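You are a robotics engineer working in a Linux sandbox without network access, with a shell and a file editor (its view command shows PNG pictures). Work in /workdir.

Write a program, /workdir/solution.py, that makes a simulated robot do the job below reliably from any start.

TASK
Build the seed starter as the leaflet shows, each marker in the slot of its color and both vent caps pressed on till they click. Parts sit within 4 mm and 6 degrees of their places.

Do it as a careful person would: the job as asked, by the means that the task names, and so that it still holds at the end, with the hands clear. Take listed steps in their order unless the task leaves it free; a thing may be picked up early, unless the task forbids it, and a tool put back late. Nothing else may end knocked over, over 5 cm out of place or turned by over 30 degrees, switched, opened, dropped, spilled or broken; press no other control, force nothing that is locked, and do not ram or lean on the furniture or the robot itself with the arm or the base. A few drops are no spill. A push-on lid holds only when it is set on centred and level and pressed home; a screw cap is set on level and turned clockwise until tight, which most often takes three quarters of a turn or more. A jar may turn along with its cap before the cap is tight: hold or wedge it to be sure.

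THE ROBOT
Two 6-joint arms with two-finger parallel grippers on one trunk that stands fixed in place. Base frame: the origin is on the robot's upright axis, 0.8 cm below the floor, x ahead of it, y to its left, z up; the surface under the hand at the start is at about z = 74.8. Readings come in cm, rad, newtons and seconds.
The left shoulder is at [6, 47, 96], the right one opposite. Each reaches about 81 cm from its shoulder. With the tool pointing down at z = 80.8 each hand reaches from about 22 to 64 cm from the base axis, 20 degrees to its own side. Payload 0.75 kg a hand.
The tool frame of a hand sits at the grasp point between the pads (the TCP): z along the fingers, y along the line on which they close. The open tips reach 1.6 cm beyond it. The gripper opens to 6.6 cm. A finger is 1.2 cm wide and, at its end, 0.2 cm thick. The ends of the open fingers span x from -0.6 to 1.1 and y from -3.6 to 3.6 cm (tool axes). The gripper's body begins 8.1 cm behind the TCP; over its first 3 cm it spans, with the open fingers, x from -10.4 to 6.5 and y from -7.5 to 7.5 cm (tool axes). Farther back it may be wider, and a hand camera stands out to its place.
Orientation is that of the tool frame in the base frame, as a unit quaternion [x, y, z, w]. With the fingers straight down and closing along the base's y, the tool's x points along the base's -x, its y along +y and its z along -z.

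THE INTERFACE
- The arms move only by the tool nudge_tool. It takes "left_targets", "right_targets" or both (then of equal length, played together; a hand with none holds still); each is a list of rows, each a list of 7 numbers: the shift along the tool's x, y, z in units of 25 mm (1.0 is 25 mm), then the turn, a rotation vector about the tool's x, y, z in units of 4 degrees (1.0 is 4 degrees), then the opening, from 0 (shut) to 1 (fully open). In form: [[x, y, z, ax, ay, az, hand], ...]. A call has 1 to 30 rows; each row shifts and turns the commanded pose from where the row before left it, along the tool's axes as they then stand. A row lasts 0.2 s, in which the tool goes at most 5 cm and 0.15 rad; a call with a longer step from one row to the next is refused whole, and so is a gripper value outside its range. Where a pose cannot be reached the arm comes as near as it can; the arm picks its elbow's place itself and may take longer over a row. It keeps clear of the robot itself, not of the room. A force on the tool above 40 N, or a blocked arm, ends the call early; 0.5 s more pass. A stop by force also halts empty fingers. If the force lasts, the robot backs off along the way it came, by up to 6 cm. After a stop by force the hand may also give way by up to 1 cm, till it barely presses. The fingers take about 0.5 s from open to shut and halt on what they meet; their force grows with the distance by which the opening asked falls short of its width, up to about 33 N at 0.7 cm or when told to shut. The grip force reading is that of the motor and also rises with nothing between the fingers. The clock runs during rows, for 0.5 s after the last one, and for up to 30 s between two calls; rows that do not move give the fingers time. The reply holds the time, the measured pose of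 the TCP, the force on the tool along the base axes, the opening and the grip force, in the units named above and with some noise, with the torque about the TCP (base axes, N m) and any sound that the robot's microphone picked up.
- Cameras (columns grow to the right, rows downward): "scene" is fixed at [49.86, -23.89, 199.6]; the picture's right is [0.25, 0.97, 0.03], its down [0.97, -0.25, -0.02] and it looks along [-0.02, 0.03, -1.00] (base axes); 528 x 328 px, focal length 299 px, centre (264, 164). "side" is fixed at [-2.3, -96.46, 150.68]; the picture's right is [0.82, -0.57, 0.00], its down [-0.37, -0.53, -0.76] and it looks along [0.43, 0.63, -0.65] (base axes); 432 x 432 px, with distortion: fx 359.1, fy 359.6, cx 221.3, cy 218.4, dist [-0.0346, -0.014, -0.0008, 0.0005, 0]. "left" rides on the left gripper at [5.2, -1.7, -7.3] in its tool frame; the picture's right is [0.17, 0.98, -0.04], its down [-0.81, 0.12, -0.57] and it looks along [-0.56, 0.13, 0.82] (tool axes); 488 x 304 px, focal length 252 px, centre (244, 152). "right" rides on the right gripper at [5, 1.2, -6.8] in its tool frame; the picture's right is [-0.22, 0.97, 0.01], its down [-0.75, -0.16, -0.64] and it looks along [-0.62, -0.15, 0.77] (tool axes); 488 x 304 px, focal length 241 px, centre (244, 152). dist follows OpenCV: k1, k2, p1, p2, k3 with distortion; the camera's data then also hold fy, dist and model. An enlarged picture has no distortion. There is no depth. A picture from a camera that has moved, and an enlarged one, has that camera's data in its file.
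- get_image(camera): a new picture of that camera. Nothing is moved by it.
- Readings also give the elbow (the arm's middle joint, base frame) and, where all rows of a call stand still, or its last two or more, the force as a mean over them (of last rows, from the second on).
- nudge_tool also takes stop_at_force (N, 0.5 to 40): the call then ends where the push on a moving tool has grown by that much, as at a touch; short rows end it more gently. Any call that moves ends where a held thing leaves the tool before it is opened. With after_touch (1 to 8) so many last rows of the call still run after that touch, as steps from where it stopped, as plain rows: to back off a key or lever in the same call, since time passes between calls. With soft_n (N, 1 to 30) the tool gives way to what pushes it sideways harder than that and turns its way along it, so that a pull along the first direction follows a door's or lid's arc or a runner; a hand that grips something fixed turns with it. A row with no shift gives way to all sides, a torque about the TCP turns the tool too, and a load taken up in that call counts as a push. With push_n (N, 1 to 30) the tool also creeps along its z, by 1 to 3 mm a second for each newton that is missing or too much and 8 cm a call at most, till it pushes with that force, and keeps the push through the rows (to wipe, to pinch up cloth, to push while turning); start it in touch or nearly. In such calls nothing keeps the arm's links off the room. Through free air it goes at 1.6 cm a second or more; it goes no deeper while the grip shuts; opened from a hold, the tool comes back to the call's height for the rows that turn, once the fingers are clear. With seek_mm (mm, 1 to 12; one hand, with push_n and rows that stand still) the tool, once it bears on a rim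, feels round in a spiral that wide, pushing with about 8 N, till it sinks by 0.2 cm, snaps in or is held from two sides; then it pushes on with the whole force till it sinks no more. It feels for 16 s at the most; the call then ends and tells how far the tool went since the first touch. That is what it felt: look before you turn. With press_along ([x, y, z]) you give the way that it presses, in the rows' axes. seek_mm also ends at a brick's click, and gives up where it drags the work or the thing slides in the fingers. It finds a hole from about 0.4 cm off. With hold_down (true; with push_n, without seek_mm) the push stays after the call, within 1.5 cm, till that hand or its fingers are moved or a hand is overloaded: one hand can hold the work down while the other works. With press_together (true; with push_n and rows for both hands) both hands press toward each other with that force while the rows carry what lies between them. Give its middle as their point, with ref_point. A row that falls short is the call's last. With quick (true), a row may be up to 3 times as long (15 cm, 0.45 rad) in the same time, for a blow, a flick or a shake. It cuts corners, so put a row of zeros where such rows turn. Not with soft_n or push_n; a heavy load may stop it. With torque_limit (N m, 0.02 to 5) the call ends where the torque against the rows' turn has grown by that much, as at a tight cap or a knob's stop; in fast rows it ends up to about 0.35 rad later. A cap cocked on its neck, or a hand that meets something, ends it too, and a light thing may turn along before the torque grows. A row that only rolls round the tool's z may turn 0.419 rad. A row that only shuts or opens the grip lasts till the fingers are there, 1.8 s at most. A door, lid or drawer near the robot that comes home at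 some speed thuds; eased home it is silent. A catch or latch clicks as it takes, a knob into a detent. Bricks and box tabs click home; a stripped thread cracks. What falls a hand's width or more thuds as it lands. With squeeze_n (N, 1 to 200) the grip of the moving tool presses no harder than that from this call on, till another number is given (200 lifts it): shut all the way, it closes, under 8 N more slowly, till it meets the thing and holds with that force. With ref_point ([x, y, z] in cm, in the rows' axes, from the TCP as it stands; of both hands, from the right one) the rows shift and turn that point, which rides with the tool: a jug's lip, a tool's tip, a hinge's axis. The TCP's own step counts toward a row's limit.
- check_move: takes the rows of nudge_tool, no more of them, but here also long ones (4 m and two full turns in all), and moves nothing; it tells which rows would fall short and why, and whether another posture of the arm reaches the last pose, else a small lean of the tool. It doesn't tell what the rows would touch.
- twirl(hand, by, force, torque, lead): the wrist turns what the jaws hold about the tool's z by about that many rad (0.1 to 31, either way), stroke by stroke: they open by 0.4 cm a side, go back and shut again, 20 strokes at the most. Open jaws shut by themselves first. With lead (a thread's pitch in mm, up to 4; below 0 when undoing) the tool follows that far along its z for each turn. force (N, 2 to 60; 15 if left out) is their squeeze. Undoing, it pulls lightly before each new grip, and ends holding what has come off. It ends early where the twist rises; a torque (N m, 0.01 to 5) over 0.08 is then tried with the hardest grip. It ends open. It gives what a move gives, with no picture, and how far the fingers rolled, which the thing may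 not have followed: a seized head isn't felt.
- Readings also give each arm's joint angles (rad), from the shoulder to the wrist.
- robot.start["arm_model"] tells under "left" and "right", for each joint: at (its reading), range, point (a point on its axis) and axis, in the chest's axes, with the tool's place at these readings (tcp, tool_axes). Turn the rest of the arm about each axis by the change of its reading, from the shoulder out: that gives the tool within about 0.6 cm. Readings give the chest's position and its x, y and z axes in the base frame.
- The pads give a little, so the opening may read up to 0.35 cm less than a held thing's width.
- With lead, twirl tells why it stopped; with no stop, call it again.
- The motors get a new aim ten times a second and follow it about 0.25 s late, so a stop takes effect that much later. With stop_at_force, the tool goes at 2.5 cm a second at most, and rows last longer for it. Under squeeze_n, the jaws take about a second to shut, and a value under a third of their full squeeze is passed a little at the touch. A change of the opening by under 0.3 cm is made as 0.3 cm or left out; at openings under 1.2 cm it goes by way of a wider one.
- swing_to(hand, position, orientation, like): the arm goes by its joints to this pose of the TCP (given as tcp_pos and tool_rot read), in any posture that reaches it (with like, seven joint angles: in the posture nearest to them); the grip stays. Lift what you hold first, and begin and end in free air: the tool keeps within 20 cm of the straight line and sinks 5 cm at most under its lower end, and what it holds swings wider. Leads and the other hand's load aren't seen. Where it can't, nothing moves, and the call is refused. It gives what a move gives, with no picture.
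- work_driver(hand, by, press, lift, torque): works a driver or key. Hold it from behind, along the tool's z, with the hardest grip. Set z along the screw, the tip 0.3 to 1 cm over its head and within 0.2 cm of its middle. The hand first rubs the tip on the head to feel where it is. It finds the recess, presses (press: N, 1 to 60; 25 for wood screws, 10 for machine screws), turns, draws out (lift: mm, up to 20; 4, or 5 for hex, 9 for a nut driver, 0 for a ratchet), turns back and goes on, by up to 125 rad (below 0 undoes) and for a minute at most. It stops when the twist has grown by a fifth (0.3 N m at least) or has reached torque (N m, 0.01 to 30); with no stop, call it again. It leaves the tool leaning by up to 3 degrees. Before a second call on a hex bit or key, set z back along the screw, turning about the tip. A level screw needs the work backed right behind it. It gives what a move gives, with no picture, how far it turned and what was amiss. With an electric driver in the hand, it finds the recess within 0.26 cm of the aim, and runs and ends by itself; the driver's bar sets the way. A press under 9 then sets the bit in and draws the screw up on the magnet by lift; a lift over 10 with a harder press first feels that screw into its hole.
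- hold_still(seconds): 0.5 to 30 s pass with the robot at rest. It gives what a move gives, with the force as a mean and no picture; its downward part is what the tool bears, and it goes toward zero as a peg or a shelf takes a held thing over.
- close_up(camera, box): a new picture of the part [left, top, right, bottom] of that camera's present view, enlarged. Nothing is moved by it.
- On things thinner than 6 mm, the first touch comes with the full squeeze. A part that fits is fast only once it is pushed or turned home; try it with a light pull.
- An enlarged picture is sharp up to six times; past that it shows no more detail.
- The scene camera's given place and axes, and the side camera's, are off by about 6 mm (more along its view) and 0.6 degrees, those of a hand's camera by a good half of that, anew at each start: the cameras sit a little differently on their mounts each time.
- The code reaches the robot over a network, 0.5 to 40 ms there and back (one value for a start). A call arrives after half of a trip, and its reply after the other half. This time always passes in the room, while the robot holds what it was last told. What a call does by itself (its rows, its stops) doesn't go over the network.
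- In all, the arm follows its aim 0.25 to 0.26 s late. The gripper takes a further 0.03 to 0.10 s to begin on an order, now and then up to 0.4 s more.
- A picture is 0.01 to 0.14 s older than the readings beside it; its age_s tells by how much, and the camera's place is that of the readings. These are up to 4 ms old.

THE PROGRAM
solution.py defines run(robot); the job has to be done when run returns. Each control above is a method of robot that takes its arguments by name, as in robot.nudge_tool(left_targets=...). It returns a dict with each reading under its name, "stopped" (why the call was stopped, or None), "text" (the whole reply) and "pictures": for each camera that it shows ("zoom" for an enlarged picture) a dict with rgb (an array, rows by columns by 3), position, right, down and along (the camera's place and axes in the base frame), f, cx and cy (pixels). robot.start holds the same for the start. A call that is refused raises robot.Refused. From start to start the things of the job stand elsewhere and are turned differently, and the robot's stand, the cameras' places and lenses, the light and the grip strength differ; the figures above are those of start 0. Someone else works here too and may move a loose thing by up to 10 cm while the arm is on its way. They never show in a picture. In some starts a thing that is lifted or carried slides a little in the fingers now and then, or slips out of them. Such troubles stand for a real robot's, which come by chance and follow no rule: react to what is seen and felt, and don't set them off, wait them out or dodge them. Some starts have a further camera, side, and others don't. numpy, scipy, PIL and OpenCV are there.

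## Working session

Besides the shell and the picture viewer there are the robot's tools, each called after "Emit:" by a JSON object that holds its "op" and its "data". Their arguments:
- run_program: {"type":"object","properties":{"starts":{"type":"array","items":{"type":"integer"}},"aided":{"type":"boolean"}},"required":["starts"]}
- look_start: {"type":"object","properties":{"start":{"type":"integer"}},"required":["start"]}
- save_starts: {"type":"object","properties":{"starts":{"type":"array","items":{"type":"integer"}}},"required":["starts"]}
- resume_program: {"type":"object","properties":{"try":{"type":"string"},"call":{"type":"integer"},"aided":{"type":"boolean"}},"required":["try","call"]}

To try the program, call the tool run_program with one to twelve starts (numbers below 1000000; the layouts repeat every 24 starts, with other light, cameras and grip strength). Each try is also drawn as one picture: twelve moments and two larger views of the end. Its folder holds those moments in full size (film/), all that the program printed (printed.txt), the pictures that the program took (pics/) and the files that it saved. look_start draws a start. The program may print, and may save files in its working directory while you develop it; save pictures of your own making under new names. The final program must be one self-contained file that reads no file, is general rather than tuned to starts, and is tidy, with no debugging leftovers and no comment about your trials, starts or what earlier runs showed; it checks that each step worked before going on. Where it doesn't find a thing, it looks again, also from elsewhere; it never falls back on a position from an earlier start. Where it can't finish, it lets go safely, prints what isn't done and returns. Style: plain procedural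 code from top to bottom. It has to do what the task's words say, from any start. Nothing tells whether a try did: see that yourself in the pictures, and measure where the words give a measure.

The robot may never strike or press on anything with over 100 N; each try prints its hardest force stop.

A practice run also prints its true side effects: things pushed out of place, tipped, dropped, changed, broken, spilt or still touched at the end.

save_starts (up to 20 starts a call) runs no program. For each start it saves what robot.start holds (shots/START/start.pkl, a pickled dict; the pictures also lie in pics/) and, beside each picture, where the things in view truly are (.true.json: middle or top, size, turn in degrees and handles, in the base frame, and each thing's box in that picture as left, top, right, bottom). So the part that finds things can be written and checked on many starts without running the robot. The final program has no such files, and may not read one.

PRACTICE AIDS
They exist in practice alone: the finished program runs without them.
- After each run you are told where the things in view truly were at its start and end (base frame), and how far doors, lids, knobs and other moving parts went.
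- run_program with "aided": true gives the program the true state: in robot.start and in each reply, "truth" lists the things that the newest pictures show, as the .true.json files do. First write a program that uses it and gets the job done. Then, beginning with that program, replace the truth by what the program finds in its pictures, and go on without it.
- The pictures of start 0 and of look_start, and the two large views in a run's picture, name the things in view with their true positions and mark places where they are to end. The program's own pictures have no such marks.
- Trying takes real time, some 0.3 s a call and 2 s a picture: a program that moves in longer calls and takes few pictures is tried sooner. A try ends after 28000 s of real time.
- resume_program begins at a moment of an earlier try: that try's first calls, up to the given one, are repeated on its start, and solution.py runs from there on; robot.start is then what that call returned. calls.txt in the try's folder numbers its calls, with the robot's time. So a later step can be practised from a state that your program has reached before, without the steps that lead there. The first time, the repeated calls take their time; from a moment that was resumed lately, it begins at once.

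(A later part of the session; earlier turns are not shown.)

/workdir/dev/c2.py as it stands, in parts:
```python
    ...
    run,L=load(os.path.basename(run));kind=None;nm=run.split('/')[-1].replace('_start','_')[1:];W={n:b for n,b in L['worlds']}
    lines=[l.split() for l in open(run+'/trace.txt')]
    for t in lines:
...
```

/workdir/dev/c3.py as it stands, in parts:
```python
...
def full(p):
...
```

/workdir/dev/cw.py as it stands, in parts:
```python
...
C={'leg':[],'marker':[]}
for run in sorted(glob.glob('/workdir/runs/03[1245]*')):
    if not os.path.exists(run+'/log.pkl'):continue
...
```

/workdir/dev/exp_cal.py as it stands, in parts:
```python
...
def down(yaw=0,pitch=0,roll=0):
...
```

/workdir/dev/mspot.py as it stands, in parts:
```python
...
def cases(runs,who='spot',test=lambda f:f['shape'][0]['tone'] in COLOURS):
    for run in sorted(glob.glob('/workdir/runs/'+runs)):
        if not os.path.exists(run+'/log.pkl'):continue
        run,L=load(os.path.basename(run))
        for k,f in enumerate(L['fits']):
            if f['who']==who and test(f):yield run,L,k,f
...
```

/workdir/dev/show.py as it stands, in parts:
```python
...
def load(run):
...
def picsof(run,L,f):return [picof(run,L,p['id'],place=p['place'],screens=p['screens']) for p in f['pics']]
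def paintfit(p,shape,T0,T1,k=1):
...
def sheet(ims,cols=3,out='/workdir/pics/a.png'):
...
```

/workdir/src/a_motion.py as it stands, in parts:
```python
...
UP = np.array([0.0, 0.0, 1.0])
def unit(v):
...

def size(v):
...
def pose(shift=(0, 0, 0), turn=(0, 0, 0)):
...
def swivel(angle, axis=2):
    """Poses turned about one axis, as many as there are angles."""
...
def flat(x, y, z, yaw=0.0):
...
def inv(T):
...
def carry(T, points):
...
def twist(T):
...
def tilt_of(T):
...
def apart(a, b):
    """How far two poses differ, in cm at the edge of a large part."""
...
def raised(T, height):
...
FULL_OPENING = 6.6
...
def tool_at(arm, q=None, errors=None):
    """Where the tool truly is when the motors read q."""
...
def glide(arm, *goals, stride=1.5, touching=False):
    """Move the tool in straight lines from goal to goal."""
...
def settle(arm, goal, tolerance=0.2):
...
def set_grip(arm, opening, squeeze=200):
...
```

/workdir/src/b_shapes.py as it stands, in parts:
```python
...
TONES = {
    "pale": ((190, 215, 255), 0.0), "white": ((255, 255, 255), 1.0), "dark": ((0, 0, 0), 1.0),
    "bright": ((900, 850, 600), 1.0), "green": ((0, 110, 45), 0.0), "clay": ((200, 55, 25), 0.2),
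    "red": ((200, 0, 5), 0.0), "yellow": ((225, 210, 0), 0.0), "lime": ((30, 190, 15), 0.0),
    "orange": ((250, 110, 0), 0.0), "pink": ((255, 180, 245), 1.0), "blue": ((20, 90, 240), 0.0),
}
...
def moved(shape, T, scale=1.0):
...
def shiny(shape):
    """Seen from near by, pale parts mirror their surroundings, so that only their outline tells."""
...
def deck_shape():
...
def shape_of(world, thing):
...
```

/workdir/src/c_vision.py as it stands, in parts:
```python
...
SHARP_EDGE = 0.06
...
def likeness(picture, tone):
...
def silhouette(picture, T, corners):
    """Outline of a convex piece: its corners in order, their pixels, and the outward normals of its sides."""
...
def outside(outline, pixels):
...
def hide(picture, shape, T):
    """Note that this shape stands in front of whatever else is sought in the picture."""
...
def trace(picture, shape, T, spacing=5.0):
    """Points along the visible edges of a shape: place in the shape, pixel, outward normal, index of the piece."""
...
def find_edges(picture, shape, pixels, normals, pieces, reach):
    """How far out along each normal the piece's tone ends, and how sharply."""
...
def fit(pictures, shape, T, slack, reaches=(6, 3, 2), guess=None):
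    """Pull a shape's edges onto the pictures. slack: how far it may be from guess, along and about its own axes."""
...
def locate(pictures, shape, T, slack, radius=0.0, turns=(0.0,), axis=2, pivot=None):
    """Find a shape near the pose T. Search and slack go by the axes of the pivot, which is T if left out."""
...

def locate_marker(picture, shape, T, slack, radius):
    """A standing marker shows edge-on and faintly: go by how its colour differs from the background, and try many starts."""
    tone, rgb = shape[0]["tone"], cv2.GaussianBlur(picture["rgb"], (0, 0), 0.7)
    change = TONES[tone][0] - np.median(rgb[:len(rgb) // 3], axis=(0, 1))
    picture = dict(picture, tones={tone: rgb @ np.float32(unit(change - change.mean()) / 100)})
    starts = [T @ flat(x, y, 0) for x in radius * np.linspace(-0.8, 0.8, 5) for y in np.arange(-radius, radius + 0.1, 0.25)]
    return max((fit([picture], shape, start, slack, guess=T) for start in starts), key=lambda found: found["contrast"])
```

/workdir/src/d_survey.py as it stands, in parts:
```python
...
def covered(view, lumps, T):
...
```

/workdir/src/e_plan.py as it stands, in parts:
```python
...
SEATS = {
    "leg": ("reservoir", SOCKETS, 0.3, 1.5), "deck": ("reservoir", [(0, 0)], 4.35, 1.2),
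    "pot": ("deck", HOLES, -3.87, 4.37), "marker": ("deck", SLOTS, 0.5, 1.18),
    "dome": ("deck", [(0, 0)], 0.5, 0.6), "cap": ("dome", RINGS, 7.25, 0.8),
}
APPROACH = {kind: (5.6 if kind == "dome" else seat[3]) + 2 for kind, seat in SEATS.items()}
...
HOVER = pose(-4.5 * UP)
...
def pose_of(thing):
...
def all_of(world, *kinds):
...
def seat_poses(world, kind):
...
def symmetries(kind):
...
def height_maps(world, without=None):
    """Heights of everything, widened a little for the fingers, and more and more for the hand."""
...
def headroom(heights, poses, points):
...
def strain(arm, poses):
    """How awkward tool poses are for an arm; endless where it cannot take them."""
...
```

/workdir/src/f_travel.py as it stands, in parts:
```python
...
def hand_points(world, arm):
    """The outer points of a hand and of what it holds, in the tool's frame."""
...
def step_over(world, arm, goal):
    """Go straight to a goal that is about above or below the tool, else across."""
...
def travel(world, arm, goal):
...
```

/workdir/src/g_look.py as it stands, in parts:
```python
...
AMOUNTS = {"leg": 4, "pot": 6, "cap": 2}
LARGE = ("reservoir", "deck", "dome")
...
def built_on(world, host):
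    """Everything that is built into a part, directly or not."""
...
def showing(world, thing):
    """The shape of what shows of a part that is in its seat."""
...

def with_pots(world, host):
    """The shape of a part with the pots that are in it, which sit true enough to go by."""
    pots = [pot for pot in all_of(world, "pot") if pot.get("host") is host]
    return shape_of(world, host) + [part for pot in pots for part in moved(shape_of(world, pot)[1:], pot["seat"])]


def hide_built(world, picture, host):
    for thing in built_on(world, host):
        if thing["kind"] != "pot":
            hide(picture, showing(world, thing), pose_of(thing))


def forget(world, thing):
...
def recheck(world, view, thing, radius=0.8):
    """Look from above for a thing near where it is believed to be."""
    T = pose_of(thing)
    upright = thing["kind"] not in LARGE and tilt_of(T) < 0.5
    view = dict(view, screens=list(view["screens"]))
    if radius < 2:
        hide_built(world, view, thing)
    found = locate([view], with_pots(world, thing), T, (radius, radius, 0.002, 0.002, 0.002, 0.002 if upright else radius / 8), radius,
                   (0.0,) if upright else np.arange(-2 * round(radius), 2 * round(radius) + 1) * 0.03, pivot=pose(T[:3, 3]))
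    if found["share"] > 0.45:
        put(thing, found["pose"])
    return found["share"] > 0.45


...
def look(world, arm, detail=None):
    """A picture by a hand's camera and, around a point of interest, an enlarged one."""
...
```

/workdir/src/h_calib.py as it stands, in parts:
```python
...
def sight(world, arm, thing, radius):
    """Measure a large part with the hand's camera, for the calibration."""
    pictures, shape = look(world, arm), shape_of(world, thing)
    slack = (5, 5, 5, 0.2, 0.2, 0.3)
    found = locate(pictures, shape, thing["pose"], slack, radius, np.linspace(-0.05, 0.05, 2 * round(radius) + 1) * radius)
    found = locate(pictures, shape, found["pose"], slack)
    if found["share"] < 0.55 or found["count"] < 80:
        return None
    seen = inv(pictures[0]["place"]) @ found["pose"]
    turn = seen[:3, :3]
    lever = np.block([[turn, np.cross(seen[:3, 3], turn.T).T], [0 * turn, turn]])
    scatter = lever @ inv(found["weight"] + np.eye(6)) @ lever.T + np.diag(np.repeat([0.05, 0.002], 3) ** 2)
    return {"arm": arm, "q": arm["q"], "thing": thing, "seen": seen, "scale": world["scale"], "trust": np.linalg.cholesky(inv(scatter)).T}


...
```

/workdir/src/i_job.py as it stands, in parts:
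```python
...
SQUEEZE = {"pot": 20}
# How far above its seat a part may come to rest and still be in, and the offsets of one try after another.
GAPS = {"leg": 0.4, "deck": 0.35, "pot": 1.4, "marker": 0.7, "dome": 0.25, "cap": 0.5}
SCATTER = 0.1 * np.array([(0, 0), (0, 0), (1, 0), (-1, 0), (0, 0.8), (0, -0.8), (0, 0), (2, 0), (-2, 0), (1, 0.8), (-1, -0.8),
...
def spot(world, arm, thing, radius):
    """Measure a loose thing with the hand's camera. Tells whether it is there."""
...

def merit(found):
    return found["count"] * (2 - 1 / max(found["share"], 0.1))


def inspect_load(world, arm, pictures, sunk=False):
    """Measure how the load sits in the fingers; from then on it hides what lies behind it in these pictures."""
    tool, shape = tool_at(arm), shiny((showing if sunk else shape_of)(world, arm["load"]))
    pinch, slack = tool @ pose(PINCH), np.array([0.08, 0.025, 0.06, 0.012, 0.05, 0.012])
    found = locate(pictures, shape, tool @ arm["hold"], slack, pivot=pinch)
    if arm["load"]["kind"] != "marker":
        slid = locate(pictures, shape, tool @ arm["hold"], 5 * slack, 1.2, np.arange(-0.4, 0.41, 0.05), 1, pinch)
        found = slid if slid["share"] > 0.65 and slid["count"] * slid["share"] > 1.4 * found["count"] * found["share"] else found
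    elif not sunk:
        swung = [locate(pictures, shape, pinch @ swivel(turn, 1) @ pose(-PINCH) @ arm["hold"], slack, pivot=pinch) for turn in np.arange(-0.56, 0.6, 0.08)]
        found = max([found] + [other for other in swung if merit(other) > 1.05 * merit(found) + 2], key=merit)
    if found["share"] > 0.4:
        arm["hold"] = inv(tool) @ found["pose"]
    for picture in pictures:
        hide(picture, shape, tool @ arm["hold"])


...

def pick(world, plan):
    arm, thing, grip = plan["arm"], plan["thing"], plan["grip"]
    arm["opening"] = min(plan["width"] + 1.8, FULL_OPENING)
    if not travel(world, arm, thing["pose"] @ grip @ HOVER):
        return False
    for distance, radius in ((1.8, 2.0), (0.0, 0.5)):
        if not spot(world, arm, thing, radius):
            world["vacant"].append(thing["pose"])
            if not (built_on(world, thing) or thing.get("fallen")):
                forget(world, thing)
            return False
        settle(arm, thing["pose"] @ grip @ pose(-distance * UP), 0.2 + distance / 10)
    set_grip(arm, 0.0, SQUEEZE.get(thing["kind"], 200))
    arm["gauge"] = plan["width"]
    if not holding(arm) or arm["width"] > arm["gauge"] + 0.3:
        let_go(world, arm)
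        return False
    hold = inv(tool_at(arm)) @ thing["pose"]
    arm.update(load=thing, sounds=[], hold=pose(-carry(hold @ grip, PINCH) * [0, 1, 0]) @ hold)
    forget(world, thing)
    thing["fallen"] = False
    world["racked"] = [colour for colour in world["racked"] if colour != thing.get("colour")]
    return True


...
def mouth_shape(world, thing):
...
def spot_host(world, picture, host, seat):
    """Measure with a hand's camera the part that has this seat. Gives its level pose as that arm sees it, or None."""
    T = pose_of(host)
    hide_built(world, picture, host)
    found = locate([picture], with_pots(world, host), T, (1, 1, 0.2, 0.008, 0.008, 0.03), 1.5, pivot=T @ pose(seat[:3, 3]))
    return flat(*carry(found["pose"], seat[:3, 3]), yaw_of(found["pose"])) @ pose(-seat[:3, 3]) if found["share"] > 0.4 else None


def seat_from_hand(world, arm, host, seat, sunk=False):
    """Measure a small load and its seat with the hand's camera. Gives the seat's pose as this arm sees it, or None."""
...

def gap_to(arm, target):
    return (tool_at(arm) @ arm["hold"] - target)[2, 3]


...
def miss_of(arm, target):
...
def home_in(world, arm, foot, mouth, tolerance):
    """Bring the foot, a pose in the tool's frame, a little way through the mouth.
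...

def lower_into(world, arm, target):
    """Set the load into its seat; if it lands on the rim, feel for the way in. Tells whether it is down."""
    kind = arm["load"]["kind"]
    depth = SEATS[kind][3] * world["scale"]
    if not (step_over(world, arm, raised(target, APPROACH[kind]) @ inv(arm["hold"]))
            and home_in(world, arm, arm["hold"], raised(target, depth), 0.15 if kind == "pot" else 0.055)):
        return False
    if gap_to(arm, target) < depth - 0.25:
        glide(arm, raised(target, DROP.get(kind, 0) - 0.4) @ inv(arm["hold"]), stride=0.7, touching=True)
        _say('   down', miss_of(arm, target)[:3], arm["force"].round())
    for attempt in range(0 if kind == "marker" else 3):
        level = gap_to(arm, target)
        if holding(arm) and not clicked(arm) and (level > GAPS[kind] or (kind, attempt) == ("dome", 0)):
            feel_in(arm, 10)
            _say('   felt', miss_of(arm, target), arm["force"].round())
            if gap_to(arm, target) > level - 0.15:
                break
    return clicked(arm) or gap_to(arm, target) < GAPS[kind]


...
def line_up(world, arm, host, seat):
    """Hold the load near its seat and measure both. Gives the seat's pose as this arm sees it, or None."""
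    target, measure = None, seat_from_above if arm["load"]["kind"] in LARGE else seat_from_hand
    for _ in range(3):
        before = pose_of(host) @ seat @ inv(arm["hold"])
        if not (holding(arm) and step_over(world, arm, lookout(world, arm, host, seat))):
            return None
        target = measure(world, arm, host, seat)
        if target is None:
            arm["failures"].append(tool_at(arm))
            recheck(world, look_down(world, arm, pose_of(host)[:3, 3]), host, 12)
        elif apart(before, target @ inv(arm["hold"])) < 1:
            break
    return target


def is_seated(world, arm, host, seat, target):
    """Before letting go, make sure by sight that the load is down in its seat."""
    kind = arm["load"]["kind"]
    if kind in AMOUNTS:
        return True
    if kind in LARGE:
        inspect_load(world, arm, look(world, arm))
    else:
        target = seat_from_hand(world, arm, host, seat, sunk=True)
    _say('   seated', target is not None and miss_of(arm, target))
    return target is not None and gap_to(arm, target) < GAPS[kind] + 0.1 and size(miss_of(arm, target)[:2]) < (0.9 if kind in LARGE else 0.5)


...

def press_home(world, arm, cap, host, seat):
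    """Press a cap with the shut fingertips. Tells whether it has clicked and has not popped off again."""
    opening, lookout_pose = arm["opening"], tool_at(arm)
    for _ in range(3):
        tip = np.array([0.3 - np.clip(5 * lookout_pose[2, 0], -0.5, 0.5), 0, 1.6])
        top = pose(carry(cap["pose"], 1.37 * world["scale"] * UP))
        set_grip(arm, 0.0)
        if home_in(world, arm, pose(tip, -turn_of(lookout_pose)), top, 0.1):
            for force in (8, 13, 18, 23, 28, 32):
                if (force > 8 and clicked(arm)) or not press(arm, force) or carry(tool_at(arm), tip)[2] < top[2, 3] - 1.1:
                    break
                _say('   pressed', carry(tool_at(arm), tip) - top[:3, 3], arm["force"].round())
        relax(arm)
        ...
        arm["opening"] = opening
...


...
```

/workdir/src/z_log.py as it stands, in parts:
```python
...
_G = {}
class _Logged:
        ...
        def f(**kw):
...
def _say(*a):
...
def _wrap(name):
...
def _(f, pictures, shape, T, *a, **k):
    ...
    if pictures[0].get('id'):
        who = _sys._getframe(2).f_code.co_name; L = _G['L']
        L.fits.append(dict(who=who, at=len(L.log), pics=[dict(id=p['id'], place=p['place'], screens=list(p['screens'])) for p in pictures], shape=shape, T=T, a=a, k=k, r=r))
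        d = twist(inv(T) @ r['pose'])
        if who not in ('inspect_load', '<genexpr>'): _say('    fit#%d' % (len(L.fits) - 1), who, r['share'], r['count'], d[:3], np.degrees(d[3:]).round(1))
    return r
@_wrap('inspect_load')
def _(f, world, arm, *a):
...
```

```bash
cd /workdir && cat > dev/d1.py <<'E'
from mspot import *
C=[]
for run in sorted(glob.glob('/workdir/runs/03[1245]*')):
    if not os.path.exists(run+'/log.pkl'):continue
    run,L=load(os.path.basename(run));on=False;nm=run.split('/')[-1].replace('_start','_')[1:];W={n:b for n,b in L['worlds']};prev=None
    for l in open(run+'/trace.txt'):
        t=l.split()
        if len(t)<3:continue
        if t[1]=='PICK':
            on=t[2]=='dome' and t[-1]=='0'
            if on:w=pickle.loads(W[int(t[0])]);arm=[a for a in w['arms'] if a['side']==t[3]][0];first=True
        if on and t[2] in('load','SLID'):prev=int(t[1][4:])
        if on and (t[1]=='seated' or t[2]=='recheck' and first):
            first=False;f=L['fits'][prev];p=picsof(run,L,f)[0];deck=all_of(w,'deck')[0]
            for key in('hue','tones'):p.pop(key)
            C.append(dict(name=nm,what=t[1]=='seated',p=p,dome=f['r']['pose'],deck=arm['offset']@pose_of(deck),w=w,dk=deck))
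pickle.dump(C,open('/tmp/d1.pkl','wb'))
E
python3 dev/d1.py; cat > dev/d2.py <<'E'
from c3 import *
C=pickle.load(open('/tmp/d1.pkl','rb'));ims=[]
for c in C:
    if not c['what']:continue
    p=full(c['p']);w=c['w'];shape=with_pots(w,c['dk'])[len(deck_shape()):]
    p['tones']={t:4*likeness(p,t) for t in('clay','dark')}
    r=locate([p],shape,c['deck'],(.4,.4,.15,.008,.008,.02),.7)
    seat=seat_poses(w,'dome')[0];m=lambda D:min((twist(inv(D@seat@s)@c['dome']) for s in symmetries('dome')),key=lambda v:abs(v[5]))
    print(c['name'],'%.2f'%r['share'],r['count'],m(c['deck']).round(2),m(r['pose']).round(2))
    ims.append(cv2.putText(paintfit(p,shape,c['deck'],r['pose'],1)[:170,100:400].copy(),c['name'],(1,12),0,.4,(0,0,255),1))
sheet(ims,5)
E
python3 dev/d2.py
```

```text
31_11 0.46 112 [ 0.31  0.01 -0.09  0.    0.    0.01] [ 0.14  0.21  0.01  0.   -0.    0.03]
31_16 0.40 105 [ 0.28 -0.12 -0.02 -0.01 -0.   -0.  ] [ 0.29 -0.26 -0.14 -0.01 -0.01 -0.01]
31_3 0.28 52 [ 0.45  0.11  0.   -0.01  0.01 -0.03] [ 0.15 -0.07  0.05 -0.01  0.01  0.01]
31_6 0.43 110 [-0.26 -0.02 -0.07  0.    0.01  0.01] [-0.28  0.05  0.06  0.    0.01  0.03]
32_11 0.47 112 [ 0.43 -0.08 -0.03  0.    0.   -0.01] [ 0.24 -0.09  0.08  0.   -0.    0.  ]
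32_18 0.56 143 [ 0.36 -0.09 -0.04  0.   -0.    0.  ] [ 0.29 -0.1  -0.05  0.   -0.01  0.  ]
32_3 0.27 54 [ 0.44  0.18 -0.01 -0.01  0.   -0.02] [ 0.21  0.25  0.05 -0.01 -0.   -0.01]
34_52 0.30 84 [ 0.1  -0.16 -0.12  0.   -0.    0.01] [ 0.2  -0.18 -0.08  0.   -0.01  0.02]
34_53 0.47 144 [-0.01 -0.14  0.12  0.    0.   -0.04] [-0.08 -0.01  0.04 -0.    0.01 -0.02]
34_55 0.47 119 [-0.27  0.31  0.05  0.   -0.   -0.03] [-0.08  0.24  0.07  0.   -0.   -0.02]
34_57 0.43 128 [ 0.37 -0.1  -0.13 -0.01 -0.01  0.01] [ 0.34 -0.16 -0.1  -0.01 -0.01  0.02]
34_62 0.32 71 [-0.29  0.05 -0.16  0.    0.    0.01] [-0.25  0.13 -0.23 -0.    0.01  0.  ]
34_67 0.34 84 [ 0.34 -0.14 -0.03  0.   -0.    0.  ] [ 0.3  -0.17 -0.15  0.   -0.01  0.01]
35_51 0.33 70 [ 0.14  0.65  0.28  0.03 -0.   -0.  ] [ 0.04  0.62  0.5   0.03 -0.01 -0.  ]
35_61 0.55 168 [ 0.57 -0.28  0.13  0.01  0.01 -0.02] [ 0.22 -0.03  0.1   0.    0.01 -0.01]
35_63 0.59 157 [-0.31  0.09 -0.01 -0.   -0.    0.  ] [-0.28 -0.01  0.06 -0.    0.    0.  ]
35_68 0.43 107 [ 0.26  0.33  0.03 -0.    0.01  0.  ] [ 0.09  0.27  0.07  0.01  0.01 -0.01]
```

View /workdir/pics/a.png

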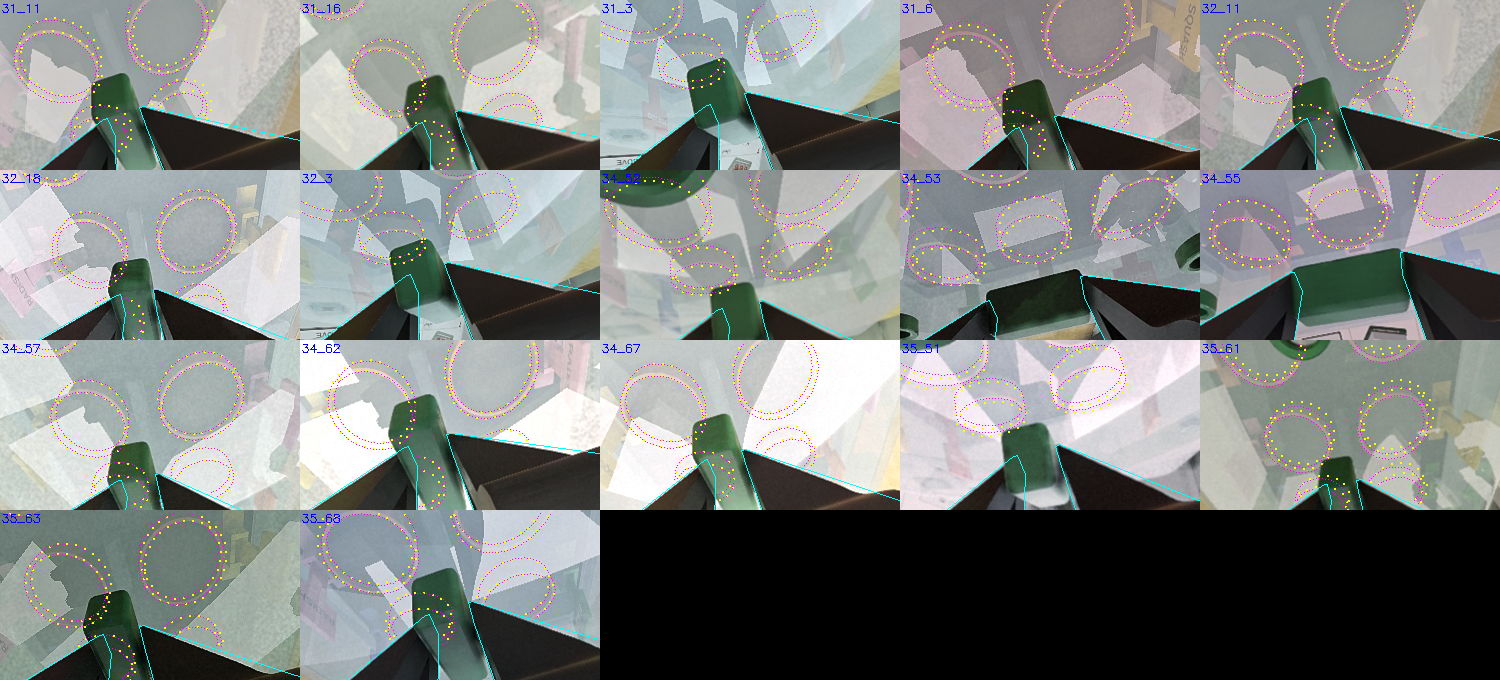

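```bash
cd /workdir && cat > dev/h1.py <<'E'
from mspot import *
n=0
for run,L,k,f in cases(sys.argv[1],'spot_host',lambda f:True):
    p=picsof(run,L,f);r=f['r'];n+=1
    rs=[locate(p,f['shape'],f['T'],f['a'][0],rad,**f['k']) for rad in(0,.6)]
    P=inv(f['T'])@f['k']['pivot'];d=[size((x['pose']@P-r['pose']@P)[:2,3]) for x in rs]
    if max(d)>.25:print(run[-11:],k,len(f['shape']),'%.2f %d %.2f |'%(r['share'],r['count'],size((r['pose']@P-f['k']['pivot'])[:2,3])),*['%.2f %d d%.2f |'%(x['share'],x['count'],e) for x,e in zip(rs,d)])
print(n)
E
(python3 dev/h1.py '034*' > /tmp/a & python3 dev/h1.py '035*' >/tmp/b; wait); cat /tmp/a /tmp/b | awk '{b=($8>$12?$8:$12)} NF<3||b>=$4-0.02' | cut -c1-100; cat /tmp/a /tmp/b | wc -l
```

```text
034_start52 463 50 0.55 217 0.51 | 0.69 255 d0.45 | 0.63 256 d0.46 |
034_start55 191 44 0.60 201 0.45 | 0.40 137 d0.48 | 0.59 201 d0.00 |
034_start57 317 50 0.55 184 0.11 | 0.67 211 d0.27 | 0.55 184 d0.00 |
034_start67 116 32 0.65 120 0.46 | 0.82 157 d0.55 | 0.82 154 d0.55 |
034_start67 119 32 0.65 172 0.30 | 0.85 208 d0.39 | 0.77 246 d0.08 |
034_start67 133 35 0.71 268 0.42 | 0.76 287 d0.34 | 0.75 291 d0.34 |
320
035_start51 513 8 0.20 31 0.66 | 0.21 32 d0.63 | 0.20 34 d0.02 |
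035_start51 516 8 0.26 40 1.13 | 0.35 48 d0.29 | 0.27 39 d1.60 |
035_start61 140 38 0.44 175 0.32 | 0.57 224 d0.28 | 0.45 177 d0.01 |
035_start61 183 47 0.66 89 0.03 | 0.64 91 d0.01 | 0.61 84 d0.35 |
035_start61 324 50 0.41 167 0.25 | 0.55 219 d0.26 | 0.41 167 d0.00 |
035_start63 474 8 0.99 96 0.20 | 0.91 105 d0.28 | 0.99 102 d0.01 |
035_start63 477 8 0.99 107 0.21 | 0.88 95 d0.27 | 0.98 100 d0.00 |
035_start65 86 14 0.69 122 0.81 | 0.79 144 d0.82 | 0.77 138 d0.71 |
035_start65 89 14 0.71 125 0.63 | 0.82 148 d0.60 | 0.71 123 d0.01 |
035_start65 92 14 0.67 127 0.90 | 0.71 131 d1.02 | 0.76 143 d0.84 |
035_start68 89 14 0.81 186 0.58 | 0.49 110 d0.62 | 0.80 178 d0.03 |
243
20
```

```bash
cd /workdir && cp -r src bak/src8 && ./ed <<'E'
ed('c',('def locate_marker',''),'''def merit(found):
    return found["count"] * (2 - 1 / max(found["share"], 0.1))


def locate_best(picture, shape, T, slack, radii, **options):
    """The best find from searches of several widths."""
    return max((locate([picture], shape, T, slack, radius, **options) for radius in radii), key=lambda found: found["count"] * found["share"])


def locate_marker(picture, shape, T, along, across):
    """A standing marker shows faintly: go by how its colour differs from the background, and try many starts."""
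    tone, rgb = shape[0]["tone"], cv2.GaussianBlur(picture["rgb"], (0, 0), 0.7)
    change = TONES[tone][0] - np.median(rgb[:len(rgb) // 3], axis=(0, 1))
    picture = dict(picture, tones={tone: rgb @ np.float32(unit(change - change.mean()) / 100)})
    starts = [T @ flat(x, y, 0) for x in np.arange(-along, along + 0.1, 0.5) for y in np.arange(-across, across + 0.1, 0.25)]
    finds = [fit([picture], shape, start, (0.1 + along / 3, across, 0.12, 0.06, 0.04, 0.06), guess=T) for start in starts]
    return max(finds, key=lambda found: found["contrast"] * (1 - size((found["pose"] - T)[:3, 3]) / 10))


''')
ed('i',('    pictures, shape = look(world, arm), shape_of(world, thing)','    if found["share"] > 0.45:'),'''    picture, shape = look(world, arm)[0], shape_of(world, thing)
    if kind == "marker":
        found = locate_marker(picture, showing(world, thing), T, *((1.5, 1.5) if radius > 1 else (0, 0.75)))
    else:
        turns = np.linspace(-0.04, 0.04, 5) * radius if kind in LARGE else (0.0,)
        found = locate_best(picture, shiny(shape) if radius < 1 else shape, T, slack, (radius / 3, radius), turns=turns,
                            pivot=pose(carry(T, (kind == "pot") * 4 * UP)))
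''',
('def merit(found)','def inspect_load'),'',
('def pick(world, plan):','    set_grip(arm, 0.0, SQUEEZE'),'''def side_views(world, arm, tool, asides):
    """Tool poses beside this one, from which the camera sees what is between the jaws from the side."""
    heights, points = height_maps(world)[1], hand_points(world, arm)
    views = [tool @ pose((0, aside, -abs(aside) / 3)) for aside in asides]
    views = [raised(view, max(0, 0.8 - headroom(heights, view, points))) for view in views]
    return [view for view in views if np.isfinite(strain(arm, view))] or [tool]


def pick(world, plan):
    arm, thing, grip = plan["arm"], plan["thing"], plan["grip"]
    arm["opening"] = min(plan["width"] + 1.8, FULL_OPENING)
    asides = (4, -4, 2, -2) if thing["kind"] == "marker" else ()
    if not travel(world, arm, side_views(world, arm, thing["pose"] @ grip @ HOVER, asides)[0]):
        return False
    for distance, radius in ((1.8, 2.0), (0.0, 0.5)):
        if not spot(world, arm, thing, radius):
            world["vacant"].append(thing["pose"])
            if not (built_on(world, thing) or thing.get("fallen")):
                forget(world, thing)
            return False
        if asides and distance:
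            glide(arm, thing["pose"] @ grip @ HOVER)
        settle(arm, thing["pose"] @ grip @ pose(-distance * UP), 0.2 + distance / 10)
''',
'''    found = locate([picture], with_pots(world, host), T, (1, 1, 0.2, 0.008, 0.008, 0.03), 1.5, pivot=T @ pose(seat[:3, 3]))
''','''    found = locate_best(picture, with_pots(world, host), T, (1, 1, 0.2, 0.008, 0.008, 0.03), (0, 0.6, 1.5), pivot=T @ pose(seat[:3, 3]))
''',
'def gap_to(arm, target):','''def seat_through_dome(world, arm, host, seat):
    """Measure the held dome and, through it, the rims of the pots. Gives the seat's pose as this arm sees it."""
    picture = look(world, arm)[0]
    veiled = dict(picture, screens=list(picture["screens"]), tones={tone: 4 * likeness(picture, tone) for tone in ("clay", "dark")})
    inspect_load(world, arm, [picture])
    hide(veiled, [part for part in shape_of(world, arm["load"]) if part["tone"] == "green"], tool_at(arm) @ arm["hold"])
    found = locate_best(veiled, pot_rims(world, host), arm["offset"] @ pose_of(host), (0.4, 0.4, 0.05, 0.002, 0.002, 0.002), (0, 0.7))
    if found["share"] > 0.25:
        arm["offset"] = found["pose"] @ inv(pose_of(host))
    return arm["offset"] @ pose_of(host) @ seat


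def gap_to(arm, target):''',
('def lower_into','    if gap_to(arm, target) < depth - 0.25'),'''def lower_into(world, arm, target):
    """Set the load into its seat; if it lands on the rim, feel for the way in. Tells whether it is down."""
    kind = arm["load"]["kind"]
    depth = SEATS[kind][3] * world["scale"]
    if not ((kind == "dome" or step_over(world, arm, raised(target, APPROACH[kind]) @ inv(arm["hold"])))
            and home_in(world, arm, arm["hold"], raised(target, depth), 0.15 if kind == "pot" else 0.055)):
        return False
''',
'''(level > GAPS[kind] or (kind, attempt) == ("dome", 0))''','level > GAPS[kind]',
'''            break
    return target

''','''            break
    if target is not None and arm["load"]["kind"] == "dome":
        near = all(step_over(world, arm, raised(target, height) @ inv(arm["hold"])) for height in (APPROACH["dome"], APPROACH["dome"] - 1.2))
        target = seat_through_dome(world, arm, host, seat) if near else None
    return target

''',
('def is_seated','def press_home'),'''def fits(kind, miss):
    """Whether a part at this pose, relative to its seat, is down in it."""
    edge = 10 * tilt_of(miss) if kind in LARGE else 0
    return (size(carry(miss, SEATS[kind][3] * UP)[:2]) < (0.5 if kind in ("marker", "cap") else 0.9)
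            and miss[2, 3] + edge < (0.42 if kind in LARGE else 0.7) and tilt_of(miss) < 0.2)


def is_seated(world, arm, host, seat, target):
    """Before letting go, make sure by sight that the load is down in its seat."""
    kind = arm["load"]["kind"]
    if kind == "deck":
        inspect_load(world, arm, look(world, arm))
    elif kind == "dome":
        target = seat_through_dome(world, arm, host, seat)
    elif kind == "marker":
        target = seat_from_hand(world, arm, host, seat, sunk=True)
    kind in AMOUNTS or _say('   seated', target is not None and miss_of(arm, target))
    return kind in AMOUNTS or (target is not None and fits(kind, inv(target) @ tool_at(arm) @ arm["hold"]))


def gapes(world, picture, thing, T):
    """Whether the seat at T shows the edges that this part would hide if it were in."""
    mouth = mouth_shape(world, thing)
    T = locate([picture], mouth, T, (0.1, 0.1, 0.04, 0.001, 0.001, 0.003))["pose"]
    _, pixels, normals, pieces = trace(picture, mouth, T, 2)
    behind = np.any([outside(silhouette(picture, T, part["corners"]), pixels) < -2 for part in showing(world, thing)], axis=0)
    if behind.sum() < 3:
        return True
    gaps, falls = find_edges(picture, mouth, pixels[behind], normals[behind], pieces[behind], 2)
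    return np.mean((falls > SHARP_EDGE) & (abs(gaps) < 1.5)) > 0.55


def confirm(world, arm, thing, host, seat):
    """Measure a part that the hand has let go, if need be from more sides. Tells whether it is in this seat.

    Legs and caps may hardly show against what is behind them; then it is enough that their seat is covered.
    """
    kind, shape, slack = thing["kind"], shiny(showing(world, thing)), (0.3, 0.3, 0.3, 0.04, 0.04, 0.04)
    for view in side_views(world, arm, tool_at(arm), (5, -5, -2.5, 2.5) if kind == "marker" else (0, 3.5, -3.5)):
        if apart(view, tool_at(arm)) > 1 and not glide(arm, view):
            continue
        picture = look(world, arm)[0]
        unscreened = dict(picture, screens=list(picture["screens"]))
        found = max((locate_best(picture, shape, thing["pose"] @ swivel(turn, 0), slack, (0, 0.7, 1.5, 3) if kind in LARGE else (0, 0.7))
                     for turn in ((0, -0.08, 0.08) if kind == "marker" else (0,))), key=merit)
        hide(picture, shape, found["pose"])
        T = arm["offset"] @ pose_of(host) if kind in LARGE else spot_host(world, picture, host, seat)
        if T is not None:
            miss = inv(T @ seat) @ found["pose"]
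            _say('   confirm', found["share"], miss[:3, 3], tilt_of(miss))
            seen = found["share"] > 0.52 and fits(kind, miss)
            if not gapes(world, unscreened, thing, T @ seat) if kind in ("leg", "cap") else seen:
                thing["pose"] = found["pose"] if seen else raised(T @ seat, 0.2)
                return True
    return False


''',
'"dome": 0.25, "cap": 0.5}','"dome": 0.22, "cap": 0.4}')
s=open('src/z_log.py').read()
s=s.replace("""        who = _sys._getframe(2).f_code.co_name; L = _G['L']
""","""        who = _sys._getframe(2).f_code.co_name; L = _G['L']
        if _G.get('quiet'): return r
""")
s=s.replace("@_wrap('inspect_load')","""for _n in ('locate_best', 'locate_marker'):
    @_wrap(_n)
    def _(f, p, shape, T, *a, **k):
        _G['quiet'] = 1; r = f(p, shape, T, *a, **k); _G['quiet'] = 0; who = _sys._getframe(2).f_code.co_name.replace('<genexpr>', 'confirm'); L = _G['L']; d = twist(inv(T) @ r['pose'])
        L.fits.append(dict(who=who, at=len(L.log), pics=[dict(id=p['id'], place=p['place'], screens=list(p['screens']))], shape=shape, T=T, a=a, k=k, r=r))
        _say('    fit#%d' % (len(L.fits) - 1), who, r['share'], r['count'], d[:3], np.degrees(d[3:]).round(1)); return r
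@_wrap('inspect_load')""")
open('src/z_log.py','w').write(s)
ed('g',('def with_pots','def hide_built'),'''def pot_rims(world, host):
    """The tops of the pots that are in a part, which sit true enough to go by."""
    return [part for pot in all_of(world, "pot") if pot.get("host") is host for part in moved(shape_of(world, pot)[1:], pot["seat"])]


def with_pots(world, host):
    return shape_of(world, host) + pot_rims(world, host)


''')
E
./mk; cat src/d_survey.py src/h_calib.py
```

```text
# ---------------------------------------------------------------- finding everything from above

CORNER, EXTENT, DOTS = np.array([12.0, -86.0]), (80, 156), 10
HUE_ANGLES = {"red": 0.05, "orange": 1.0, "yellow": 1.75, "lime": 3.05, "blue": -2.2, "pink": -1.2}


def top_view(tiles, table):
    """Join pictures taken from one place into one that looks straight down, with DOTS pixels to a cm of the table."""
    eye = tiles[0]["place"][:3, 3]
    x, y = np.mgrid[:EXTENT[0] * DOTS, :EXTENT[1] * DOTS].astype(np.float32) / DOTS
    ground = np.dstack([x + CORNER[0], y + CORNER[1], np.full_like(x, table)])
    rgb = np.zeros(ground.shape, np.float32)
    for tile in tiles:
        pixels = project(tile, ground)
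        shown = within(tile, pixels, 0)
        rgb[shown] = sample(tile["rgb"], pixels)[shown]
    cy, cx = 0.5 + DOTS * (eye[:2] - CORNER)
    return make_picture({"rgb": rgb, "position": eye, "right": (0, 1, 0), "down": (1, 0, 0), "along": -UP,
                         "f": DOTS * (eye[2] - table), "cx": cx, "cy": cy})


def patches(mask, least_area):
    contours = cv2.findContours(mask, cv2.RETR_EXTERNAL, cv2.CHAIN_APPROX_SIMPLE)[0]
    return [contour for contour in contours if cv2.contourArea(contour) > least_area * DOTS ** 2]


def contrast_maps(view):
    """How much paler, darker and greener than the table each pixel is, and where the table is."""
    hue = view["hue"]
    middle = (slice(23 * DOTS, 56 * DOTS, 4), slice(30 * DOTS, 125 * DOTS, 4))
    wood = np.median(hue[middle][view["rgb"][middle].min(-1) > 0], axis=0)
    toward_white = np.array([0, -0.05]) - wood[:2]
    pale = (hue[..., :2] - wood[:2]) @ np.float32(toward_white / (toward_white @ toward_white))
    dark = wood[2] - hue[..., 2]
    plain = (abs(pale + 0.2) < 0.65) & (abs(hue[..., 0] - wood[0]) < 0.13) & (abs(dark) < 0.25)
    plain = cv2.morphologyEx(plain.astype(np.uint8), cv2.MORPH_OPEN, np.ones((9, 9)))
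    top = np.vstack(patches(plain, 40))
    view["table"] = cv2.dilate(cv2.fillConvexPoly(np.zeros_like(plain), cv2.convexHull(top), 1), np.ones((41, 41))) > 0
    view["dark"], view["plain"] = dark, plain
    view["paper"] = (pale > 0.4) & (dark < 0.1)
    view["pale"] = (0.7 * pale.clip(0, 1) * np.clip(3 - 10 * dark, 0, 1) + (3 * (cv2.blur(dark, (45, 45)) - dark)).clip(-0.1, 0.3))
    view["green"] = np.clip(2.5 * (min(wood[0] - 0.1, -0.03) - hue[..., 0]), 0, 1)
    view["clay"] = np.maximum(4 * (hue[..., 0] - wood[0] - 0.1), 4 * dark * (hue[..., 0] > wood[0] - 0.08)).clip(0, 1)


def peaks(image, allowed, radius, count):
    """Pixels at which blobs of about this radius stand out most."""
    small = cv2.resize(image.astype(np.float32), None, fx=0.5, fy=0.5, interpolation=cv2.INTER_AREA)
    spots = cv2.GaussianBlur(small, (0, 0), 0.3 * radius * DOTS) - cv2.GaussianBlur(small, (0, 0), 0.8 * radius * DOTS)
    rows, columns = np.nonzero((spots == cv2.dilate(spots, np.ones((11, 11)))) & allowed[::2, ::2] & (spots > 0.02))
    return (2.0 * np.c_[columns, rows] + 0.5)[np.argsort(-spots[rows, columns])[:count]]


def covered(view, lumps, T):
    mask = np.zeros(view["rgb"].shape[:2], np.uint8)
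    for corners in lumps:
        cv2.fillConvexPoly(mask, cv2.convexHull(np.int32(project(view, carry(T, corners)).round())), 1)
    return mask


def frame_guesses(world, view, kind):
    """Rough poses and sizes: the reservoir shows as a frame with one big hole, the deck as one with six small ones."""
    least, most, number = (180, 330, 1) if kind == "reservoir" else (10, 22, 6)
    guesses = []
    for level in (0.1, 0.15, 0.22, 0.3):
        frame = view["dark"] + (kind == "reservoir") * view["green"] / 2 > level
        contours, tree = cv2.findContours(np.uint8(frame), cv2.RETR_CCOMP, cv2.CHAIN_APPROX_SIMPLE)
        holes = [(tree[0, k, 3], contour) for k, contour in enumerate(contours)
                 if tree[0, k, 3] >= 0 and least < cv2.contourArea(contour) / DOTS ** 2 < most]
        for _, group in itertools.groupby(holes, key=lambda hole: hole[0]):
            group = [contour for _, contour in group]
            if abs(len(group) - number) <= 1:
                a, b, c, _ = ray_hit(view, cv2.boxPoints(cv2.minAreaRect(np.vstack(group))), world["table"])
                along = max(b - a, c - b, key=size)
                if 15.5 < size(along) < 21.5:
                    guesses.append((flat(*(a + c) / 2, np.arctan2(along[1], along[0])), size(along) / 18.7))
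    return guesses


def find_scale(world, view):
    """The size of the parts: a model of the wrong size fits the reservoir only above or below the table."""
    best, height = (0, None), view["place"][2, 3]
    for guess, scale in frame_guesses(world, view, "reservoir"):
        found = locate([view], moved(reservoir_shape(), np.eye(4), scale), guess, (3, 3, 5, 0.002, 0.002, 0.1))
        if found["share"] > 0.4:
            best = max(best, (found["count"], scale * (height - world["table"]) / (height - found["pose"][2, 3])))
    return best[1]


def find_frame(world, view, thing):
    shape = shape_of(world, thing)
    finds = [locate([view], shape, guess @ swivel(turn), (1, 1, 0.01, 0.002, 0.002, 0.1), 1.5, np.arange(-0.09, 0.1, 0.03))
             for guess, _ in frame_guesses(world, view, thing["kind"]) for turn in (0, np.pi)]
    return max((found for found in finds if found["share"] > 0.4), key=lambda found: found["count"], default=None)


def find_dome(world, view, free):
    shape, lid = shape_of(world, {"kind": "dome"}), 9 * world["scale"]
    finds = [locate([view], shape, flat(*ray_hit(view, pixel, world["table"] + lid) - lid * UP), (1, 1, 0.01, 0.002, 0.002, 9),
                    2.6, np.arange(-1.6, 1.6, 0.04)) for pixel in peaks(view["green"] * free, free, 1.3, 8)]
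    return max((found for found in finds if found["share"] > 0.5), key=lambda found: found["count"], default=None)


def find_leaflet(world, view, free):
    """Corners of the leaflet as they show on the table."""
    paper = cv2.morphologyEx(np.uint8(view["paper"] & free), cv2.MORPH_OPEN, np.ones((5, 5)))
    ahead = project(view, np.array([76, -10, world["table"]])).tolist()
    sheet = max(patches(paper, 80), key=lambda patch: cv2.pointPolygonTest(patch, ahead, True), default=None)
    return None if sheet is None else ray_hit(view, cv2.convexHull(sheet)[:, 0], world["table"])


def colour_maps(view, colours):
    """For each marker colour, how far each pixel stands out from its surroundings toward that hue."""
    change = (view["hue"] - colour_space(cv2.medianBlur(view["rgb"].astype(np.uint8), 41)))[..., :2]
    angle, strength = np.arctan2(change[..., 1], change[..., 0]), size(change)
    strength = strength ** 2 / (strength ** 2 + 0.25 ** 2)
    return {colour: np.float32(strength * np.exp(-(wrap(angle - HUE_ANGLES[colour]) / 0.6) ** 2)) for colour in colours}


def find_rack(world, view, free, colours, yaws):
    """The pose of the rack, and the number of the holder in which each colour stands."""
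    scale = world["scale"]
    level = world["table"] + (RACK_FLOOR + 4.5) * scale
    maps = {colour: cv2.blur(cv2.dilate(image * free, np.ones((5, 5))), (3, 3)) for colour, image in colour_maps(view, colours).items()}
    anchors = [ray_hit(view, pixel, level) for colour in colours for pixel in peaks(maps[colour], free, 1.0, 2)]
    best_score, best = 0.0, None
    for anchor, yaw, holder in itertools.product(anchors, yaws, range(6)):
        along = np.array([np.cos(yaw), np.sin(yaw), 0]) * scale
        steps = (np.arange(6)[:, None] - holder) * RACK_PITCH + np.linspace(-1.4, 1.4, 7)
        pixels = project(view, anchor + steps[..., None] * along)
        fits = np.sqrt([abs(sample(maps[colour], pixels).mean(1)) for colour in colours])
        rows, holders = linear_sum_assignment(-fits)
        if fits[rows, holders].sum() > best_score:
            best_score = fits[rows, holders].sum()
            middle = anchor + (2.5 - holder) * RACK_PITCH * along
            best = flat(*middle[:2], world["table"], yaw), dict(zip(colours, holders))
    return best


def find_fallen(world, view, thing):
    """Look for a large part around where it was lost: level on the table or in its seat, or else at a slant on others."""
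    T, kind, shape = thing["pose"], thing["kind"], shape_of(world, thing)
    turns, level = np.arange(-0.6, 0.61, 0.06), (9, 9, 0.01, 0.002, 0.002, 1)
    rests = [flat(*T[:2, 3], world["table"], yaw_of(T))]
    rests += [flat(*(pose_of(host) @ seat_poses(world, kind)[0])[:3, 3], yaw_of(T)) for host in all_of(world, SEATS.get(kind, [None])[0])]
    finds = [locate([view], shape, rest, level, radius, turns) for rest in rests for radius in (2, 14)]
    for height, roll, pitch in itertools.product((0.5, 4.5), (-0.4, -0.2, 0, 0.2, 0.4), (-0.3, 0, 0.3)):
        pivot = raised(rests[0], height)
        found = locate([view], shape, pivot @ pose(turn=(roll, pitch, 0)), (9, 9, 2, 0.15, 0.15, 1), 14, turns, pivot=pivot)
        found = locate([view], shape, found["pose"], (2, 2, 2, 0.15, 0.15, 0.1), 1.2, np.arange(-0.09, 0.1, 0.03))
        finds.append(dict(found, count=0.93 * found["count"]))
    return max((found for found in finds if found["share"] > 0.45), key=lambda found: found["count"], default=None)


def find_small(world, view, free, image, kinds, radius, perch=None):
    """Try each kind of thing, in each way that it can rest, on the blobs of an image: on the table, or at the height of a perch."""
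    finds = []
    for pixel in np.vstack([peaks(image, free, share * radius, 5 if perch else 25) for share in (0.8, 0.45)]):
        if any(found["score"] > 0.5 and found["mask"][int(pixel[1]), int(pixel[0])] for found in finds):
            continue
        tries = []
        for kind in kinds:
            shape, slants = shape_of(world, {"kind": kind}), SLANTS.get(kind, []) if perch else []
            for rest in RESTS[kind] + slants:
                rest, lying = sized(world, rest), tilt_of(rest) > 0.1
                middle = carry(rest, LUMPS[kind][0])[:, 2].max() / 2
                spot = flat(*ray_hit(view, pixel, (perch or world["table"]) + middle))
                slack = (1, 1, *((1.5, 0.15, 0.15) if slants else (0.05, 0.002, 0.002)), 9 if lying else 0.002)
                found = locate([view], shape, raised(spot, -middle) @ rest, slack, radius, np.arange(0, 6.2, 0.26) if lying else (0.0,), pivot=spot)
                inner = covered(view, [part["corners"] for part in shape], found["pose"])
                near = cv2.dilate(inner, np.ones((11, 11)))
                contrast = max(0.0, 0.05 + cv2.mean(image, inner)[0] - cv2.mean(image, near - inner)[0])
                on_table = 0.4 if perch else 0.1 + cv2.mean(view["plain"], cv2.dilate(near, np.ones((41, 41))) - near)[0]
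                score = found["share"] * (contrast * on_table) ** 0.2 * (0.85 if lying and not perch else 1)
                tries.append({"kind": kind, "pose": found["pose"], "score": score, "mask": inner, "fallen": bool(perch)})
        finds.append(max(tries, key=lambda found: found["score"]))
    kept, taken = [], np.zeros(image.shape, np.uint8)
    for found in sorted(finds, key=lambda found: -found["score"]):
        mask = found.pop("mask")
        if found["score"] > 0.3 and cv2.mean(taken, mask)[0] < 0.4:
            kept.append(found)
            taken |= mask
    return kept


# ---------------------------------------------------------------- learning the errors of arms and cameras

TABLE_GUESS = 74.8
SCENE_DOUBT = np.array([0.5, 0.5, 0.9, 0.008, 0.008, 0.008, 1.5])


def dropped(eye, seen, height):
    """The level pose at this height that lies on the same ray from the eye as the pose seen."""
    ray = eye[:3, :3] @ seen[:3, 3]
    return flat(*eye[:3, 3] + ray * (height - eye[2, 3]) / ray[2], yaw_of(eye @ seen))


def calibrate(world, sightings):
    """Fit the errors of the arms and of the scene camera, the table's height and the parts' size to the sightings."""
    scene, doubt = world["scene"], np.r_[ARM_DOUBT, ARM_DOUBT, SCENE_DOUBT]
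    from_above = inv(scene["place"])
    yardstick = from_above @ all_of(world, "reservoir")[0]["pose"]

    def unpack(x):
        *arm_errors, rest = np.split(x * doubt, [len(ARM_DOUBT), 2 * len(ARM_DOUBT)])
        eye, table = scene["read"] @ pose(rest[:3], rest[3:6]), TABLE_GUESS + rest[6]
        distances = [size((dropped(*view[:1], yardstick, view[1]) - view[0])[:3, 3]) for view in ((eye, table), (scene["place"], world["table"]))]
        return arm_errors, eye, table, world["scale"] * distances[0] / distances[1]

    def misfit(x):
        arm_errors, eye, table, scale = unpack(x)
        misses = [x]
        for arm, errors in zip(world["arms"], arm_errors):
            own = [sighting for sighting in sightings if sighting["arm"] is arm]
            if own:
                cameras = tool_at(arm, np.array([sighting["q"] for sighting in own]), errors) @ arm["mount"]
                expected = inv(cameras) @ [dropped(eye, from_above @ sighting["thing"]["pose"], table) for sighting in own]
                expected[:, :3, 3] *= [[sighting["scale"] / scale] for sighting in own]
                miss = twist(expected @ inv([sighting["seen"] for sighting in own]))
                miss = np.einsum("nij,nj->ni", [sighting["trust"] for sighting in own], miss)
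                misses.append((miss / (1 + (size(miss) / 6) ** 2)[:, None] ** 0.25).ravel())
        return np.concatenate(misses)

    world["errors"] = least_squares(misfit, world["errors"], ftol=1e-3, max_nfev=15).x
    arm_errors, eye, table, scale = unpack(world["errors"])
    for arm, errors in zip(world["arms"], arm_errors):
        arm["errors"] = errors
    for thing in world["things"]:
        foot = flat(*thing["pose"][:2, 3], world["table"])
        thing["pose"] = dropped(eye, from_above @ foot, table) @ inv(foot) @ thing["pose"]
    scene["place"], world["table"], world["scale"] = eye, table, scale


def viewpoints(world, arm, count):
    """Poses, as unlike as can be, from which the hand's camera has one of the large parts in view."""
    heights = np.maximum(widened(height_maps(world)[2], 2), world["table"] + 8)
    options = []
    for thing, yaw, lean, distance in itertools.product(all_of(world, *LARGE), np.arange(0, 6.2, 0.52), (-0.35, 0, 0.35, 0.7), (23, 31)):
        T = hand_pose(thing["pose"][:3, 3] + (thing["kind"] == "dome") * 4 * UP, yaw, lean)
        T = T @ pose(-carry(arm["mount"], distance * unit([0, -0.25, 1])))
        if strain(arm, T) < 0.9 and headroom(heights, T, hand_points(world, arm)) > 3:
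            options.append((thing, T))
    if not options:
        return []
    spots = angles_for(arm, np.array([T for _, T in options])) * [3, 2.5, 1.5, 0.8, 1, 0.35]
    order = [size(spots - np.median(spots, axis=0)).argmin()]
    while len(order) < min(count, len(options)):
        order.append(size(spots[:, None] - spots[order]).min(1).argmax())
    for k in range(1, len(order)):
        order[k:] = sorted(order[k:], key=lambda index: size((spots[index] - spots[order[k - 1]]) * [1, 1, 1, 1, 1, 3]))
    return [options[index] for index in order]


def sight(world, arm, thing, radius):
    """Measure a large part with the hand's camera, for the calibration."""
    pictures, shape = look(world, arm), shape_of(world, thing)
    slack = (5, 5, 5, 0.2, 0.2, 0.3)
    found = locate(pictures, shape, thing["pose"], slack, radius, np.linspace(-0.05, 0.05, 2 * round(radius) + 1) * radius)
    found = locate(pictures, shape, found["pose"], slack)
    if found["share"] < 0.55 or found["count"] < 80:
        return None
    seen = inv(pictures[0]["place"]) @ found["pose"]
    turn = seen[:3, :3]
    lever = np.block([[turn, np.cross(seen[:3, 3], turn.T).T], [0 * turn, turn]])
    scatter = lever @ inv(found["weight"] + np.eye(6)) @ lever.T + np.diag(np.repeat([0.05, 0.002], 3) ** 2)
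    return {"arm": arm, "q": arm["q"], "thing": thing, "seen": seen, "scale": world["scale"], "trust": np.linalg.cholesky(inv(scatter)).T}


def get_bearings(world):
    """Find the parts, then show the large ones to both hands until the arms' errors are known."""
    for arm in world["arms"]:
        mount_camera(arm)
        measure_play(arm)
    for _ in range(3):
        view = overview(world)
        world["scale"] = find_scale(world, view)
        if world["scale"]:
            break
    else:
        return False
    survey(world, view)
    sightings = []
    for _ in range(3):
        lacking = [arm for arm in world["arms"] if sum(sighting["arm"] is arm for sighting in sightings) < 6]
        if not lacking:
            break
        for arm in lacking:
            for thing, T in viewpoints(world, arm, 9):
                if travel(world, arm, T):
                    sighting = sight(world, arm, thing, 2 if sum(other["arm"] is arm for other in sightings) > 3 else 5)
                    if sighting:
                        sightings.append(sighting)
                        calibrate(world, sightings)
        survey(world)
        sightings = [sighting for sighting in sightings if any(sighting["thing"] is thing for thing in world["things"])]
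        calibrate(world, sightings)
    world["corners"] = footprint(world)
    world["top"] = widened(paint(np.zeros(MAP_CELLS, np.uint8), world["corners"], 1), 0.6)
    return bool(sightings)
```

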